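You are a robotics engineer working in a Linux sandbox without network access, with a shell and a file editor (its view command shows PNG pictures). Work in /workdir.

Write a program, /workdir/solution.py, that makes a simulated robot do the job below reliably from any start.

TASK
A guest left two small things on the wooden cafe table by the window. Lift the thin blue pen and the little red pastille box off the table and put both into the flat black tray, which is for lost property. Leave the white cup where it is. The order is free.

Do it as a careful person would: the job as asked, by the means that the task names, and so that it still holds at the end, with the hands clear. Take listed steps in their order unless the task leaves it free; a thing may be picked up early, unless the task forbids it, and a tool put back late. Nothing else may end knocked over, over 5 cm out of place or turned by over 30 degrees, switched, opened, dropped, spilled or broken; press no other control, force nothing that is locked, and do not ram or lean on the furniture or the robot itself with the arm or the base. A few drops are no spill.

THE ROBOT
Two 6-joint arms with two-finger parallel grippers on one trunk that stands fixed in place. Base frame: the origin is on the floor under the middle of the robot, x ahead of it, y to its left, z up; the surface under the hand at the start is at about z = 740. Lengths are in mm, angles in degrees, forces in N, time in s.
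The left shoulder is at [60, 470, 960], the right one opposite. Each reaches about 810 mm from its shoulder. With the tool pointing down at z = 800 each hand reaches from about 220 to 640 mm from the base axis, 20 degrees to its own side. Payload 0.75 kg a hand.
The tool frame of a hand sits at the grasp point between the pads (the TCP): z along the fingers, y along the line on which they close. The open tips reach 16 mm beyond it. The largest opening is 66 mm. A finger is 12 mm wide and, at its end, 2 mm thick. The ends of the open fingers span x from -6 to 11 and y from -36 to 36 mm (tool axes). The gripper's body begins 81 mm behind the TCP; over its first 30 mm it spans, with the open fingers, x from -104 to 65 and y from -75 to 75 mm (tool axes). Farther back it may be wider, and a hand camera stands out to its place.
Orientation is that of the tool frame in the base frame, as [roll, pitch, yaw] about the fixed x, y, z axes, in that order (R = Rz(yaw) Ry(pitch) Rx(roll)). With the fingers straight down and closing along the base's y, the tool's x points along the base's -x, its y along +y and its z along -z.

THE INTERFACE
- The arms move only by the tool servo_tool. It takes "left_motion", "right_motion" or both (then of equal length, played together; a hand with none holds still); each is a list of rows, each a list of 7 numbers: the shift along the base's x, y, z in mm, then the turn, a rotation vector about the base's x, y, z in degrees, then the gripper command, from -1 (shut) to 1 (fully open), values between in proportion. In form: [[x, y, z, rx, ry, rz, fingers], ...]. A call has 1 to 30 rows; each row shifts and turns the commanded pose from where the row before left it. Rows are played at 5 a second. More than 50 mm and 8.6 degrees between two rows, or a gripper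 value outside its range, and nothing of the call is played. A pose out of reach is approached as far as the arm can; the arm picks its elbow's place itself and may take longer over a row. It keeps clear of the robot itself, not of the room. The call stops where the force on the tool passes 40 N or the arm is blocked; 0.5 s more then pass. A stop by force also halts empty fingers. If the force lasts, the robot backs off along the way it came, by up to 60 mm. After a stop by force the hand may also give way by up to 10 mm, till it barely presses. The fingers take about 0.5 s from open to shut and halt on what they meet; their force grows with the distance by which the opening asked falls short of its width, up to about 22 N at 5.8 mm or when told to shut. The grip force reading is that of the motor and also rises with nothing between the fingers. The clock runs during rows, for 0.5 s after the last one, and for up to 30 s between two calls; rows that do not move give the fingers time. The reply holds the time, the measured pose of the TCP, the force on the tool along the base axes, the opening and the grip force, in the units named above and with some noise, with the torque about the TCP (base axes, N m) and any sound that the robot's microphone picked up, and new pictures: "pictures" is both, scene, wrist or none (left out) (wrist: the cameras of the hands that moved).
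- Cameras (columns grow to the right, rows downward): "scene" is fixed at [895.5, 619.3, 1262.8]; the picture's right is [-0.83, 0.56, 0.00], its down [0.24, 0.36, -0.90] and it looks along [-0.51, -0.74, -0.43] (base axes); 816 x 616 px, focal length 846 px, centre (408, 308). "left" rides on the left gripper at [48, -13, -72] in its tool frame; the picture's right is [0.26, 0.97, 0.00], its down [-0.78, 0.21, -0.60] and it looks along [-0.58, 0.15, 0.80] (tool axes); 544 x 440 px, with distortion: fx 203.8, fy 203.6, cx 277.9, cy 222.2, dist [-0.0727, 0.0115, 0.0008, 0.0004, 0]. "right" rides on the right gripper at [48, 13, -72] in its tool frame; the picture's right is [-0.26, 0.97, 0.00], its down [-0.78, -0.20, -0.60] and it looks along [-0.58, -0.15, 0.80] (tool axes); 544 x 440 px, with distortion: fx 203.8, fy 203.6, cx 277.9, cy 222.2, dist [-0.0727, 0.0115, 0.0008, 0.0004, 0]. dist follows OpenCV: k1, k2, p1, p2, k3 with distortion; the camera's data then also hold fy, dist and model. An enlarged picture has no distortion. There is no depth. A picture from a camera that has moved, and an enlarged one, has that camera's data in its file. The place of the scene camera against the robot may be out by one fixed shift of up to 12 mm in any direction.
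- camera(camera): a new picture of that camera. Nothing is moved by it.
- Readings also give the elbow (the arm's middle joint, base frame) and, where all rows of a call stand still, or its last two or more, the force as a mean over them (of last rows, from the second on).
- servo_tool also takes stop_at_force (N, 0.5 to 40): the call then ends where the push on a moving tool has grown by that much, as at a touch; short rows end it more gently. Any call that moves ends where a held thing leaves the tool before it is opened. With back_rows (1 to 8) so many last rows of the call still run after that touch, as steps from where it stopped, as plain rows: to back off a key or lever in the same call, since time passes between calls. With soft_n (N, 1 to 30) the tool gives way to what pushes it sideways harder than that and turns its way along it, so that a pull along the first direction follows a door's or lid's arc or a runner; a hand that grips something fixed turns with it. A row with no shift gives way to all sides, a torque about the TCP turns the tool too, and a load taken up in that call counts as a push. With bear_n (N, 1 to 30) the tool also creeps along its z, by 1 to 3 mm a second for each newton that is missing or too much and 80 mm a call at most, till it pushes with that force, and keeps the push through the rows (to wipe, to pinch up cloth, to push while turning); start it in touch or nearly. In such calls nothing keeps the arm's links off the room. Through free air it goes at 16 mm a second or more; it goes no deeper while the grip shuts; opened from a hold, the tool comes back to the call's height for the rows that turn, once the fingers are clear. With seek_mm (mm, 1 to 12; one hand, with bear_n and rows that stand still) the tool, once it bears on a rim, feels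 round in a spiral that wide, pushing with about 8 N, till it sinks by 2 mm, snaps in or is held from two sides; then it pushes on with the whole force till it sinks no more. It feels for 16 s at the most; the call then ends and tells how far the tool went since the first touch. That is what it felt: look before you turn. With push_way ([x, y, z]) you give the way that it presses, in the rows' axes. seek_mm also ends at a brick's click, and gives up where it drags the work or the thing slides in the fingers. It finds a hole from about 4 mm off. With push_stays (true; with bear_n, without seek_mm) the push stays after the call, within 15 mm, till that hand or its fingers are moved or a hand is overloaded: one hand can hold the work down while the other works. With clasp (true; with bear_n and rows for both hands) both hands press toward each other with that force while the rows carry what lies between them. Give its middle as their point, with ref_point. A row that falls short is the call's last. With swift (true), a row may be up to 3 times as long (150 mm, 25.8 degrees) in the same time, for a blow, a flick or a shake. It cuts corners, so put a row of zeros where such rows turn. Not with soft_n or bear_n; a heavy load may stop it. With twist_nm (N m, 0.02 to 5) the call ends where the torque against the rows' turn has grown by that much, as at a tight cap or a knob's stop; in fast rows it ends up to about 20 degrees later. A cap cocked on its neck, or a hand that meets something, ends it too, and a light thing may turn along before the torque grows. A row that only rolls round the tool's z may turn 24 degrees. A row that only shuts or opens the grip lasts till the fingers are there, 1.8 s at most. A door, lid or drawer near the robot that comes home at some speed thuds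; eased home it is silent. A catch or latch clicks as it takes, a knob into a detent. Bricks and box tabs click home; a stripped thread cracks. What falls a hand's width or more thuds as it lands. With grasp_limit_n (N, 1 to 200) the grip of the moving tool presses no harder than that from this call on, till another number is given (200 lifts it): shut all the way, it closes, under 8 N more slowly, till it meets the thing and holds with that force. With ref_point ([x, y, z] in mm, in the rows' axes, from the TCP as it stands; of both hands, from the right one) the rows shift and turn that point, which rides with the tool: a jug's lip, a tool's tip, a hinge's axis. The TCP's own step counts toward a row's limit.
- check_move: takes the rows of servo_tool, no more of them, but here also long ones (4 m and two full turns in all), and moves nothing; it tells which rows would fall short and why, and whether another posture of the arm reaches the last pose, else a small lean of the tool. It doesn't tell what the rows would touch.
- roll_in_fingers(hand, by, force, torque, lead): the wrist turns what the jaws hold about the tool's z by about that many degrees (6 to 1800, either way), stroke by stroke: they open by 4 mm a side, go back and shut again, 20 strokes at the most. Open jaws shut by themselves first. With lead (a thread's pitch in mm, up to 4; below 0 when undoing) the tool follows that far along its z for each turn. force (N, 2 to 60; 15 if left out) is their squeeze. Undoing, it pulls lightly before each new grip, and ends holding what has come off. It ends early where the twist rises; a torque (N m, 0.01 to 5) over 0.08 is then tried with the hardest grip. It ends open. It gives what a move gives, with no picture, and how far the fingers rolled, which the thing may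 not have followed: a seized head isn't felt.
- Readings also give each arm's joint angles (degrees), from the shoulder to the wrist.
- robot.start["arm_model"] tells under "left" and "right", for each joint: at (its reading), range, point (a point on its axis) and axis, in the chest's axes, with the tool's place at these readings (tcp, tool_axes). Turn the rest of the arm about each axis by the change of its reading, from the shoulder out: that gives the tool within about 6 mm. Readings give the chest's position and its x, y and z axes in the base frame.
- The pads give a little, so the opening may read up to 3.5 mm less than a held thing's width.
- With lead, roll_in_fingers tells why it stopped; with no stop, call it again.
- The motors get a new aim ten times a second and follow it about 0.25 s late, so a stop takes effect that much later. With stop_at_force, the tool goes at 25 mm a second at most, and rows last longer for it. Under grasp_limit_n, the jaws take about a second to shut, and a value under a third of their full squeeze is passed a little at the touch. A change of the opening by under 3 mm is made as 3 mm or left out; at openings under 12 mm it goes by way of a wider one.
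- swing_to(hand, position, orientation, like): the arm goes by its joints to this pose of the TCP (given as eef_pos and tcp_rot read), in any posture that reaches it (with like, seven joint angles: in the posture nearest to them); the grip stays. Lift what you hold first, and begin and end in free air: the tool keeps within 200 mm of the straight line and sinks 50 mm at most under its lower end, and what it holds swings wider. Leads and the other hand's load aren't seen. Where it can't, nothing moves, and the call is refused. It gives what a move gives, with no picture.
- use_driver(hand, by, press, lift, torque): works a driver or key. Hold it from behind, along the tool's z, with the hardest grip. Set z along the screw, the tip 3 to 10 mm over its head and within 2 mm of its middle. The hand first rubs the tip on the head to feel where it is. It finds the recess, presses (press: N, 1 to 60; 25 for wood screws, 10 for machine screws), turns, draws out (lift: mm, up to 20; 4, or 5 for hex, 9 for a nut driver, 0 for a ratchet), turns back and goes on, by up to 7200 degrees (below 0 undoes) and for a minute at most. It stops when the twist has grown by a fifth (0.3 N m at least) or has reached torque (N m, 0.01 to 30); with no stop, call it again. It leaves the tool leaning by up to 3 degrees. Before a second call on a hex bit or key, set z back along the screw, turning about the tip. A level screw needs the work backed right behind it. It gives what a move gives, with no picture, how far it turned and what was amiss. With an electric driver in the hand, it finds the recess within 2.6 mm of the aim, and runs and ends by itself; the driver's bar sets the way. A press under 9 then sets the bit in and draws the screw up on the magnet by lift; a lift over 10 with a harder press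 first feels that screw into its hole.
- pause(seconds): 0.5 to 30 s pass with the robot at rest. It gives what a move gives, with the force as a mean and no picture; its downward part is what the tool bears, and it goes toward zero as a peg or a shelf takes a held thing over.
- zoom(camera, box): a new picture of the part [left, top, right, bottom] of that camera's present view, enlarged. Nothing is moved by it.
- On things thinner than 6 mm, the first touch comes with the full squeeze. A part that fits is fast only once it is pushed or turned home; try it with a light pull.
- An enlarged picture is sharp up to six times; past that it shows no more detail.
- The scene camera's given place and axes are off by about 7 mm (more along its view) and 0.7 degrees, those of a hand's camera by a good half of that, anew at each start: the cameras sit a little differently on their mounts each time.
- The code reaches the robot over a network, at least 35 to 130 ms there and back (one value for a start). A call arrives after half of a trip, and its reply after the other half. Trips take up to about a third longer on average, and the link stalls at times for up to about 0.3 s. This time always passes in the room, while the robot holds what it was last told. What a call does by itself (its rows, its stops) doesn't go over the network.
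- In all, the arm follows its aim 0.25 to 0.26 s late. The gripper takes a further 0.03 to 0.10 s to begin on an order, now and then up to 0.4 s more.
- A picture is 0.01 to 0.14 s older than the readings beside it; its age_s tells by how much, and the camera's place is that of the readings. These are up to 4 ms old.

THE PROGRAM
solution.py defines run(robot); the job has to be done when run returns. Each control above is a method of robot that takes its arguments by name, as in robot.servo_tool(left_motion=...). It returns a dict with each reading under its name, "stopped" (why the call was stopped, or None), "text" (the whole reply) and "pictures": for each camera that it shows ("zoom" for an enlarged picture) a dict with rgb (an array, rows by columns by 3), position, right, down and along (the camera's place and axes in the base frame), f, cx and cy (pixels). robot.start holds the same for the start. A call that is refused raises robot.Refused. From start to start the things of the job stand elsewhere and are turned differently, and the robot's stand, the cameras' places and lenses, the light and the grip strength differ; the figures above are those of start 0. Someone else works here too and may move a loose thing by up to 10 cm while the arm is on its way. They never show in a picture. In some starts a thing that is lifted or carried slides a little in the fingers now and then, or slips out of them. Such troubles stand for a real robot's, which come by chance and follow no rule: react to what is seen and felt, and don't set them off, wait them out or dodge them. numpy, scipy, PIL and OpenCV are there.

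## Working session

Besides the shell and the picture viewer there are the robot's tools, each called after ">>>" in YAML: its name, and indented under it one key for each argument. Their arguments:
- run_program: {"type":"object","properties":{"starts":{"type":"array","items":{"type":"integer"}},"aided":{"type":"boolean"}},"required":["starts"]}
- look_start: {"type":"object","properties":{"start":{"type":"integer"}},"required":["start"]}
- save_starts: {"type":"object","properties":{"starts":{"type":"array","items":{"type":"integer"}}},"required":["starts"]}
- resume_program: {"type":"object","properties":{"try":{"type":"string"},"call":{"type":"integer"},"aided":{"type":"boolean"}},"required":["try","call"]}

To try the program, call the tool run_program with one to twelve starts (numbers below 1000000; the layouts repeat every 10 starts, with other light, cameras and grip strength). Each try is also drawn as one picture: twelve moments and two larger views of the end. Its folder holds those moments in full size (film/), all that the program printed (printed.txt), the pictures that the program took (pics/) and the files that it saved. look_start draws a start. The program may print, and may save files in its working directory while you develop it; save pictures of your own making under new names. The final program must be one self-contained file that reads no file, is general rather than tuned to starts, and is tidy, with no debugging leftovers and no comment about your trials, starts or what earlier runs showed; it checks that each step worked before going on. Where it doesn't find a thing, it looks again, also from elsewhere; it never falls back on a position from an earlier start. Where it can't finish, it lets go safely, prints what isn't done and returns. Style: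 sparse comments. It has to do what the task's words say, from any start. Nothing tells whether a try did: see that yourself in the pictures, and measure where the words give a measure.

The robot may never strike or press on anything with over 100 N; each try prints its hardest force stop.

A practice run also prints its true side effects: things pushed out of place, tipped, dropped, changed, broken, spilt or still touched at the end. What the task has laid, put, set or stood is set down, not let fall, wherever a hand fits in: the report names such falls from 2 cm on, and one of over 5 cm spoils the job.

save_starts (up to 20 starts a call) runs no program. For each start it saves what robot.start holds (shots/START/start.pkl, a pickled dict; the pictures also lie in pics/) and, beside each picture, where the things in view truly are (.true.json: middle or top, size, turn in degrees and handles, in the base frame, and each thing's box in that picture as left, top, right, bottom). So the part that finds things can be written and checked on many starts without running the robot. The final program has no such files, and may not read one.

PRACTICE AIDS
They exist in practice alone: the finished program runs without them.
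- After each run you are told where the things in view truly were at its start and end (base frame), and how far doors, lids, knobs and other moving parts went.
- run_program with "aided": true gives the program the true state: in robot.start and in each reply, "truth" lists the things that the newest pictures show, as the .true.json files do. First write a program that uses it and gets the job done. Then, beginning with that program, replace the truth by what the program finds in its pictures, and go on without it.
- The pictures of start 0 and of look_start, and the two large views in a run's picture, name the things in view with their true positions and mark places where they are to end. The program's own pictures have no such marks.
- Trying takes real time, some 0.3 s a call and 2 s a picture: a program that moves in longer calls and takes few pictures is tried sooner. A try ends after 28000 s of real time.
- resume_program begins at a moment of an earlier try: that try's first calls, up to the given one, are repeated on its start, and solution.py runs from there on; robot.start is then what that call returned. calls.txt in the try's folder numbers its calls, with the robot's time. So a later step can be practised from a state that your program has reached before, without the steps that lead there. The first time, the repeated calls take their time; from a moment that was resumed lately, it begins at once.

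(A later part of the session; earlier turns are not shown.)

View /workdir/dev/m1.png

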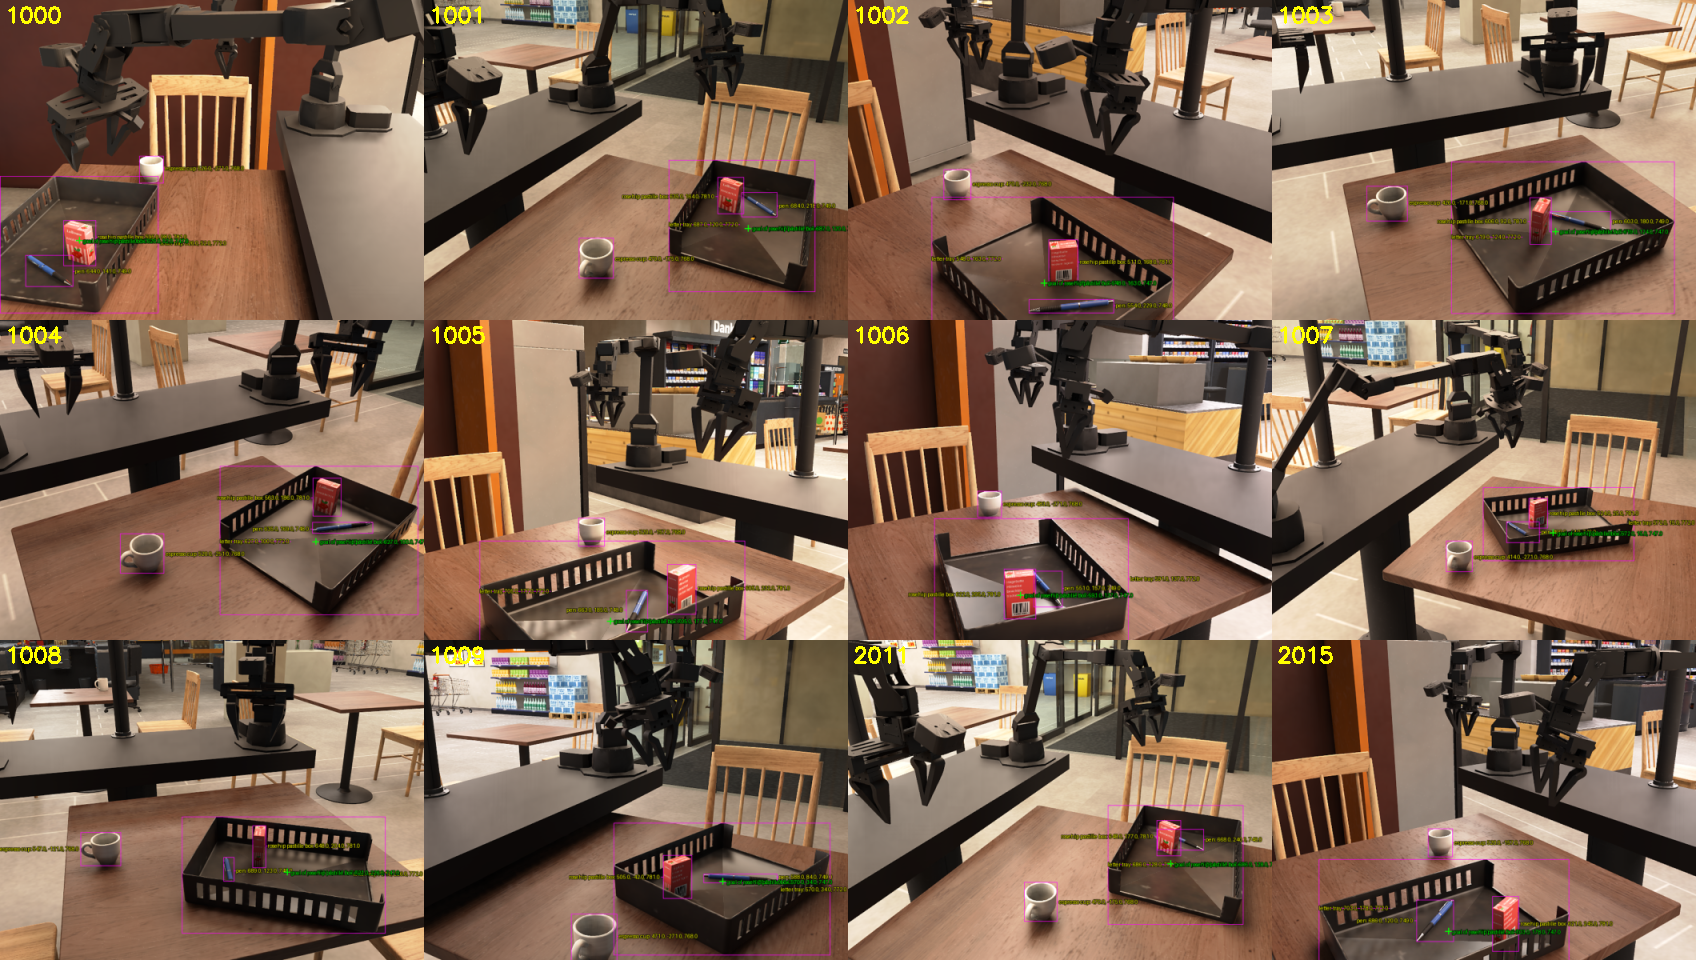

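>>> run_program:
  starts: [3120,3231,3342,3453,3564,3675,3786,3897,3908,4019,4128,4236]

```text
start 3120: the program ran to its end; ended at 237 s after 201 calls; force stops 0; side effects: none; picture: runs/026_start3120/film.png
truly, at the start (base frame, mm): pen middle [328.0, 65.0, 745.0], turned 36.0 degrees; letter tray middle [626.0, 52.0, 772.0], turned 173.0 degrees; rosehip pastille box middle [502.0, -175.0, 777.0], turned 103.0 degrees; espresso cup middle [526.0, -271.0, 768.0], turned -90.0 degrees
truly, at the end (base frame, mm): pen middle [616.0, 105.0, 748.0], turned -155.0 degrees; letter tray middle [626.0, 52.0, 772.0], turned 173.0 degrees; rosehip pastille box middle [572.0, 170.0, 781.0], turned -171.0 degrees; espresso cup middle [526.0, -271.0, 768.0], turned -90.0 degrees
The pen and the pastille box are in the tray.

start 3231: the program ran to its end; ended at 177 s after 156 calls; force stops 0; side effects: none; picture: runs/026_start3231/film.png
truly, at the start (base frame, mm): pen middle [363.0, 272.0, 745.0], turned 19.0 degrees; letter tray middle [687.0, 120.0, 772.0], turned 2.0 degrees; rosehip pastille box middle [313.0, -34.0, 777.0], turned -116.0 degrees; espresso cup middle [470.0, -175.0, 768.0], turned -90.0 degrees
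truly, at the end (base frame, mm): pen middle [686.0, 213.0, 749.0], turned 154.0 degrees; letter tray middle [687.0, 120.0, 772.0], turned 2.0 degrees; rosehip pastille box middle [646.0, 161.0, 781.0], turned -28.0 degrees; espresso cup middle [470.0, -175.0, 768.0], turned -90.0 degrees
The pen and the pastille box are in the tray.

start 3342: the program ran to its end; ended at 159 s after 156 calls; force stops 0; side effects: none; picture: runs/026_start3342/film.png
truly, at the start (base frame, mm): pen middle [292.0, 250.0, 745.0], turned 37.0 degrees; letter tray middle [548.0, 163.0, 772.0], turned -5.0 degrees; rosehip pastille box middle [357.0, 28.0, 777.0], turned -153.0 degrees; espresso cup middle [470.0, -232.0, 768.0], turned -90.0 degrees
truly, at the end (base frame, mm): pen middle [545.0, 209.0, 748.0], turned -64.0 degrees; letter tray middle [548.0, 163.0, 772.0], turned -5.0 degrees; rosehip pastille box middle [516.0, 113.0, 781.0], turned 145.0 degrees; espresso cup middle [470.0, -232.0, 768.0], turned -90.0 degrees
The pen and the pastille box are in the tray.

start 3453: the program ran to its end; ended at 158 s after 149 calls; force stops 0; side effects: none; picture: runs/026_start3453/film.png
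truly, at the start (base frame, mm): pen middle [311.0, 179.0, 745.0], turned -110.0 degrees; letter tray middle [619.0, 124.0, 772.0], turned 5.0 degrees; rosehip pastille box middle [421.0, -74.0, 777.0], turned 91.0 degrees; espresso cup middle [426.0, -171.0, 768.0], turned -90.0 degrees
truly, at the end (base frame, mm): pen middle [579.0, 183.0, 749.0], turned -48.0 degrees; letter tray middle [619.0, 124.0, 772.0], turned 5.0 degrees; rosehip pastille box middle [637.0, 203.0, 781.0], turned 175.0 degrees; espresso cup middle [426.0, -171.0, 768.0], turned -90.0 degrees
The pen and the pastille box are in the tray.

start 3564: the program ran to its end; ended at 256 s after 217 calls; force stops 0; side effects: none; picture: runs/026_start3564/film.png
truly, at the start (base frame, mm): pen middle [287.0, 145.0, 745.0], turned -77.0 degrees; letter tray middle [628.0, 100.0, 772.0], turned 12.0 degrees; rosehip pastille box middle [333.0, -189.0, 777.0], turned -171.0 degrees; espresso cup middle [520.0, -251.0, 768.0], turned -90.0 degrees
truly, at the end (base frame, mm): pen middle [596.0, 161.0, 749.0], turned -128.0 degrees; letter tray middle [628.0, 100.0, 772.0], turned 12.0 degrees; rosehip pastille box middle [628.0, 113.0, 781.0], turned -37.0 degrees; espresso cup middle [520.0, -251.0, 768.0], turned -90.0 degrees
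The pen and the pastille box are in the tray.

start 3675: the program ran to its end; ended at 232 s after 211 calls; force stops 0; side effects: none; picture: runs/026_start3675/film.png
truly, at the start (base frame, mm): pen middle [314.0, 168.0, 745.0], turned -6.0 degrees; letter tray middle [706.0, 176.0, 772.0], turned -93.0 degrees; rosehip pastille box middle [469.0, -64.0, 777.0], turned -163.0 degrees; espresso cup middle [520.0, -157.0, 768.0], turned -90.0 degrees
truly, at the end (base frame, mm): pen middle [655.0, 209.0, 748.0], turned -40.0 degrees; letter tray middle [705.0, 176.0, 772.0], turned -93.0 degrees; rosehip pastille box middle [626.0, 152.0, 781.0], turned -39.0 degrees; espresso cup middle [520.0, -157.0, 768.0], turned -90.0 degrees
The pen and the pastille box are in the tray.

start 3786: the program ran to its end; ended at 146 s after 122 calls; force stops 0; side effects: none; picture: runs/026_start3786/film.png
truly, at the start (base frame, mm): pen middle [266.0, 65.0, 745.0], turned -12.0 degrees; letter tray middle [591.0, 137.0, 772.0], turned -10.0 degrees; rosehip pastille box middle [399.0, -54.0, 777.0], turned -73.0 degrees; espresso cup middle [483.0, -271.0, 768.0], turned -90.0 degrees
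truly, at the end (base frame, mm): pen middle [598.0, 180.0, 749.0], turned 131.0 degrees; letter tray middle [591.0, 137.0, 772.0], turned -10.0 degrees; rosehip pastille box middle [560.0, 108.0, 781.0], turned -35.0 degrees; espresso cup middle [483.0, -271.0, 768.0], turned -90.0 degrees
The pen and the pastille box are in the tray.

start 3897: the program ran to its end; ended at 168 s after 144 calls; force stops 0; side effects: none; picture: runs/026_start3897/film.png
truly, at the start (base frame, mm): pen middle [292.0, 102.0, 745.0], turned -110.0 degrees; letter tray middle [571.0, 14.0, 772.0], turned 128.0 degrees; rosehip pastille box middle [318.0, -232.0, 777.0], turned 142.0 degrees; espresso cup middle [414.0, -271.0, 768.0], turned -90.0 degrees
truly, at the end (base frame, mm): pen middle [523.0, -25.0, 750.0], turned -171.0 degrees; letter tray middle [571.0, 14.0, 772.0], turned 128.0 degrees; rosehip pastille box middle [531.0, -95.0, 781.0], turned -171.0 degrees; espresso cup middle [414.0, -271.0, 768.0], turned -90.0 degrees
The pen and the pastille box are in the tray.

start 3908: the program ran to its end; ended at 159 s after 125 calls; force stops 0; side effects: none; picture: runs/026_start3908/film.png
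truly, at the start (base frame, mm): pen middle [358.0, 274.0, 745.0], turned -89.0 degrees; letter tray middle [720.0, 224.0, 772.0], turned 149.0 degrees; rosehip pastille box middle [320.0, -49.0, 777.0], turned 176.0 degrees; espresso cup middle [547.0, -121.0, 768.0], turned -90.0 degrees
truly, at the end (base frame, mm): pen middle [650.0, 214.0, 749.0], turned 36.0 degrees; letter tray middle [720.0, 224.0, 772.0], turned 149.0 degrees; rosehip pastille box middle [708.0, 317.0, 781.0], turned 154.0 degrees; espresso cup middle [547.0, -121.0, 768.0], turned -90.0 degrees
The pen and the pastille box are in the tray.

start 4019: the program ran to its end; ended at 183 s after 157 calls; force stops 1, the hardest at 40 N; side effects: none; picture: runs/026_start4019/film.png
truly, at the start (base frame, mm): pen middle [281.0, 57.0, 745.0], turned -127.0 degrees; letter tray middle [571.0, 34.0, 772.0], turned 162.0 degrees; rosehip pastille box middle [401.0, -215.0, 777.0], turned -177.0 degrees; espresso cup middle [471.0, -271.0, 768.0], turned -90.0 degrees
truly, at the end (base frame, mm): pen middle [627.0, 90.0, 749.0], turned -54.0 degrees; letter tray middle [571.0, 34.0, 772.0], turned 162.0 degrees; rosehip pastille box middle [517.0, -22.0, 781.0], turned -114.0 degrees; espresso cup middle [471.0, -271.0, 768.0], turned -90.0 degrees
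The pen and the pastille box are in the tray.

start 4128: the program ran to its end; ended at 199 s after 163 calls; force stops 0; side effects: none; picture: runs/026_start4128/film.png
truly, at the start (base frame, mm): pen middle [358.0, 274.0, 745.0], turned -89.0 degrees; letter tray middle [720.0, 224.0, 772.0], turned 149.0 degrees; rosehip pastille box middle [320.0, -49.0, 777.0], turned 176.0 degrees; espresso cup middle [547.0, -121.0, 768.0], turned -90.0 degrees
truly, at the end (base frame, mm): pen middle [704.0, 216.0, 749.0], turned 171.0 degrees; letter tray middle [719.0, 224.0, 772.0], turned 149.0 degrees; rosehip pastille box middle [675.0, 277.0, 781.0], turned 154.0 degrees; espresso cup middle [547.0, -121.0, 768.0], turned -90.0 degrees
The pen and the pastille box are in the tray.

start 4236: the program ran to its end; ended at 160 s after 133 calls; force stops 0; side effects: none; picture: runs/026_start4236/film.png
truly, at the start (base frame, mm): pen middle [266.0, 65.0, 745.0], turned -12.0 degrees; letter tray middle [591.0, 137.0, 772.0], turned -9.0 degrees; rosehip pastille box middle [399.0, -54.0, 777.0], turned -73.0 degrees; espresso cup middle [483.0, -271.0, 768.0], turned -90.0 degrees
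truly, at the end (base frame, mm): pen middle [600.0, 205.0, 748.0], turned 118.0 degrees; letter tray middle [591.0, 137.0, 772.0], turned -10.0 degrees; rosehip pastille box middle [559.0, 116.0, 781.0], turned -19.0 degrees; espresso cup middle [483.0, -271.0, 768.0], turned -90.0 degrees
The pen and the pastille box are in the tray.
```

```bash
cd /workdir; python3 - <<'E'
import numpy as np, cv2
R={3120:((616,105,-155),(626,52,173),(572,170,-171)),3231:((686,213,154),(687,120,2),(646,161,-28)),3342:((545,209,-64),(548,163,-5),(516,113,145)),
3453:((579,183,-48),(619,124,5),(637,203,175)),3564:((596,161,-128),(628,100,12),(628,113,-37)),3675:((655,209,-40),(705,176,-93),(626,152,-39)),
3786:((598,180,131),(591,137,-10),(560,108,-35)),3897:((523,-25,-171),(571,14,128),(531,-95,-171)),3908:((650,214,36),(720,224,149),(708,317,154)),
4019:((627,90,-54),(571,34,162),(517,-22,-114)),4128:((704,216,171),(719,224,149),(675,277,154)),4236:((600,205,118),(591,137,-9),(559,116,-19))}
rot=lambda a:np.array([[np.cos(np.radians(a)),-np.sin(np.radians(a))],[np.sin(np.radians(a)),np.cos(np.radians(a))]])
C=np.array([[1,1],[1,-1],[-1,1],[-1,-1]])/2
ims=[]
for s,(p,t,b) in R.items():
    m=[(np.array([255,345])/2-np.abs(((C*z)@rot(o[2]).T+o[:2]-np.array(t[:2]))@rot(t[2]))).min() for o,z in((p,(142,12)),(b,(48,22)))]
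    print(s,'least margin to the tray outline: pen %.0f box %.0f'%tuple(m))
    im=cv2.imread(f'runs/026_start{s}/film.png')[600:,55:585]; im=cv2.resize(im,(424,320),interpolation=cv2.INTER_AREA); cv2.putText(im,str(s),(5,22),0,.7,(0,255,255),2); ims.append(im)
cv2.imwrite('dev/m2.png',np.vstack([np.hstack(ims[i:i+4]) for i in (0,4,8)]))
E
cmp solution.py runs/026_start4236/solution.py && echo same; grep -c "dbg\|DBG\|pickle\|truth\|open(" solution.py; grep -n "^import\|^from" solution.py
```

```text
3120 least margin to the tray outline: pen 48 box 33
3231 least margin to the tray outline: pen 41 box 62
3342 least margin to the tray outline: pen 63 box 74
3453 least margin to the tray outline: pen 45 box 77
3564 least margin to the tray outline: pen 51 box 101
3675 least margin to the tray outline: pen 50 box 69
3786 least margin to the tray outline: pen 68 box 76
3897 least margin to the tray outline: pen 46 box 45
3908 least margin to the tray outline: pen 39 box 44
4019 least margin to the tray outline: pen 31 box 78
4128 least margin to the tray outline: pen 51 box 38
4236 least margin to the tray outline: pen 44 box 74
same
0
2:from contextlib import suppress
3:from dataclasses import dataclass, replace
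5:import cv2
6:import numpy as np
7:from scipy.ndimage import map_coordinates
8:from scipy.optimize import least_squares
9:from scipy.spatial import ConvexHull
10:from scipy.spatial.transform import Rotation
```

View /workdir/dev/m2.png

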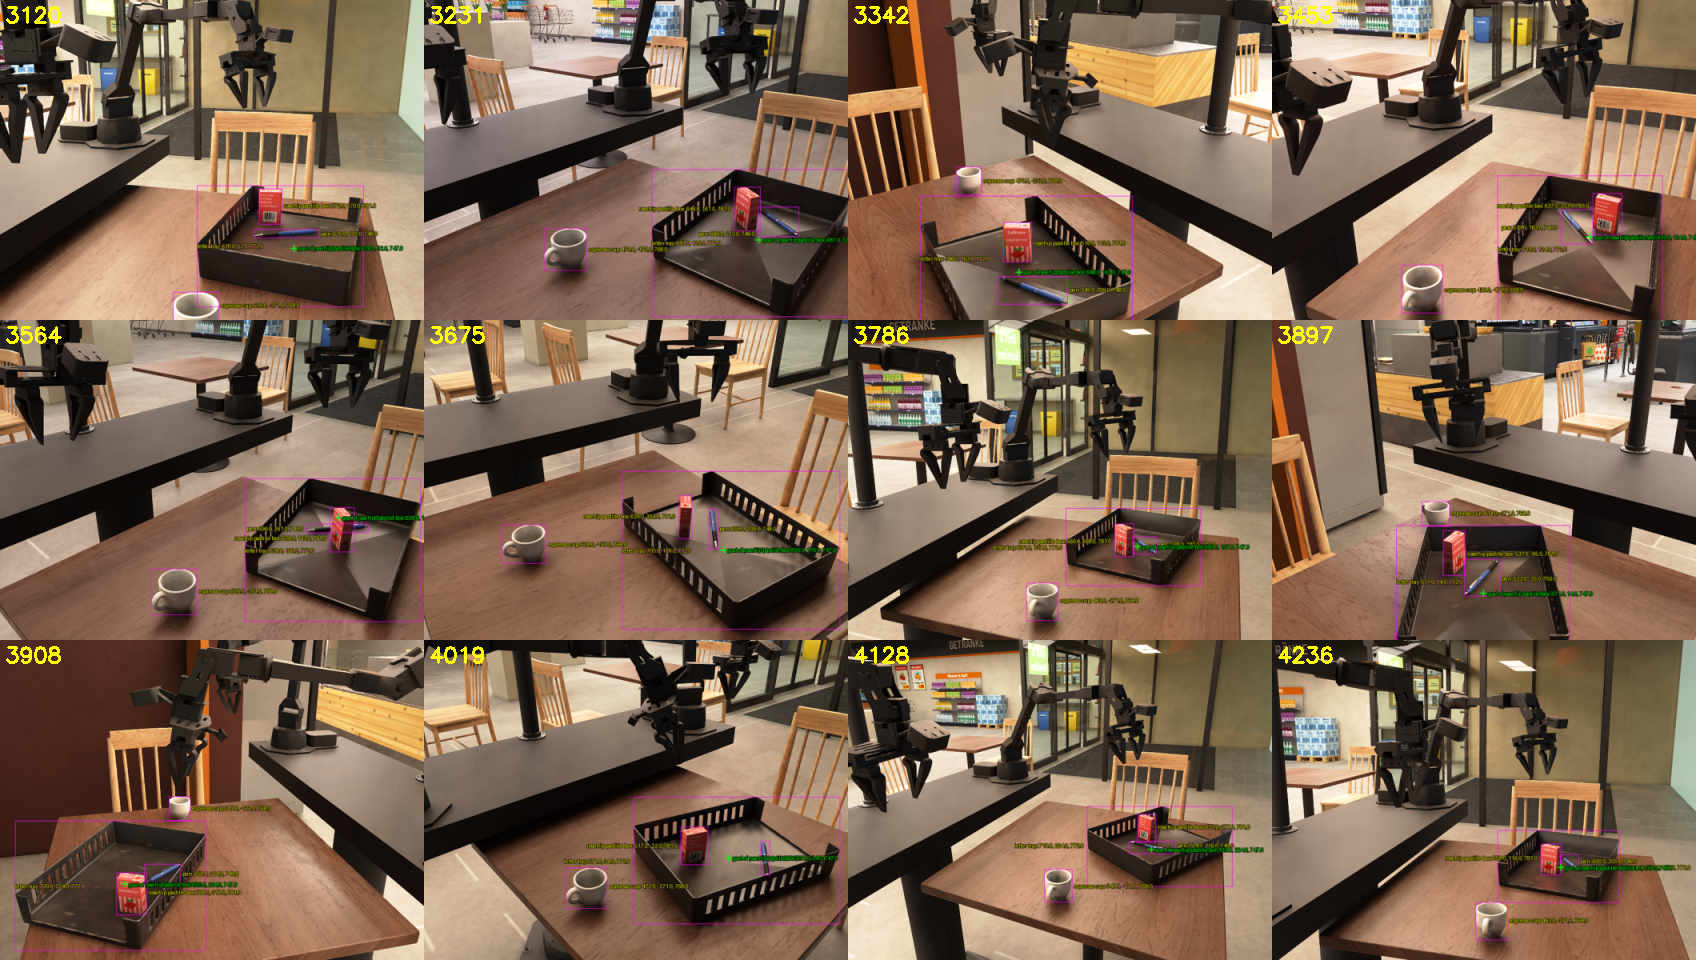

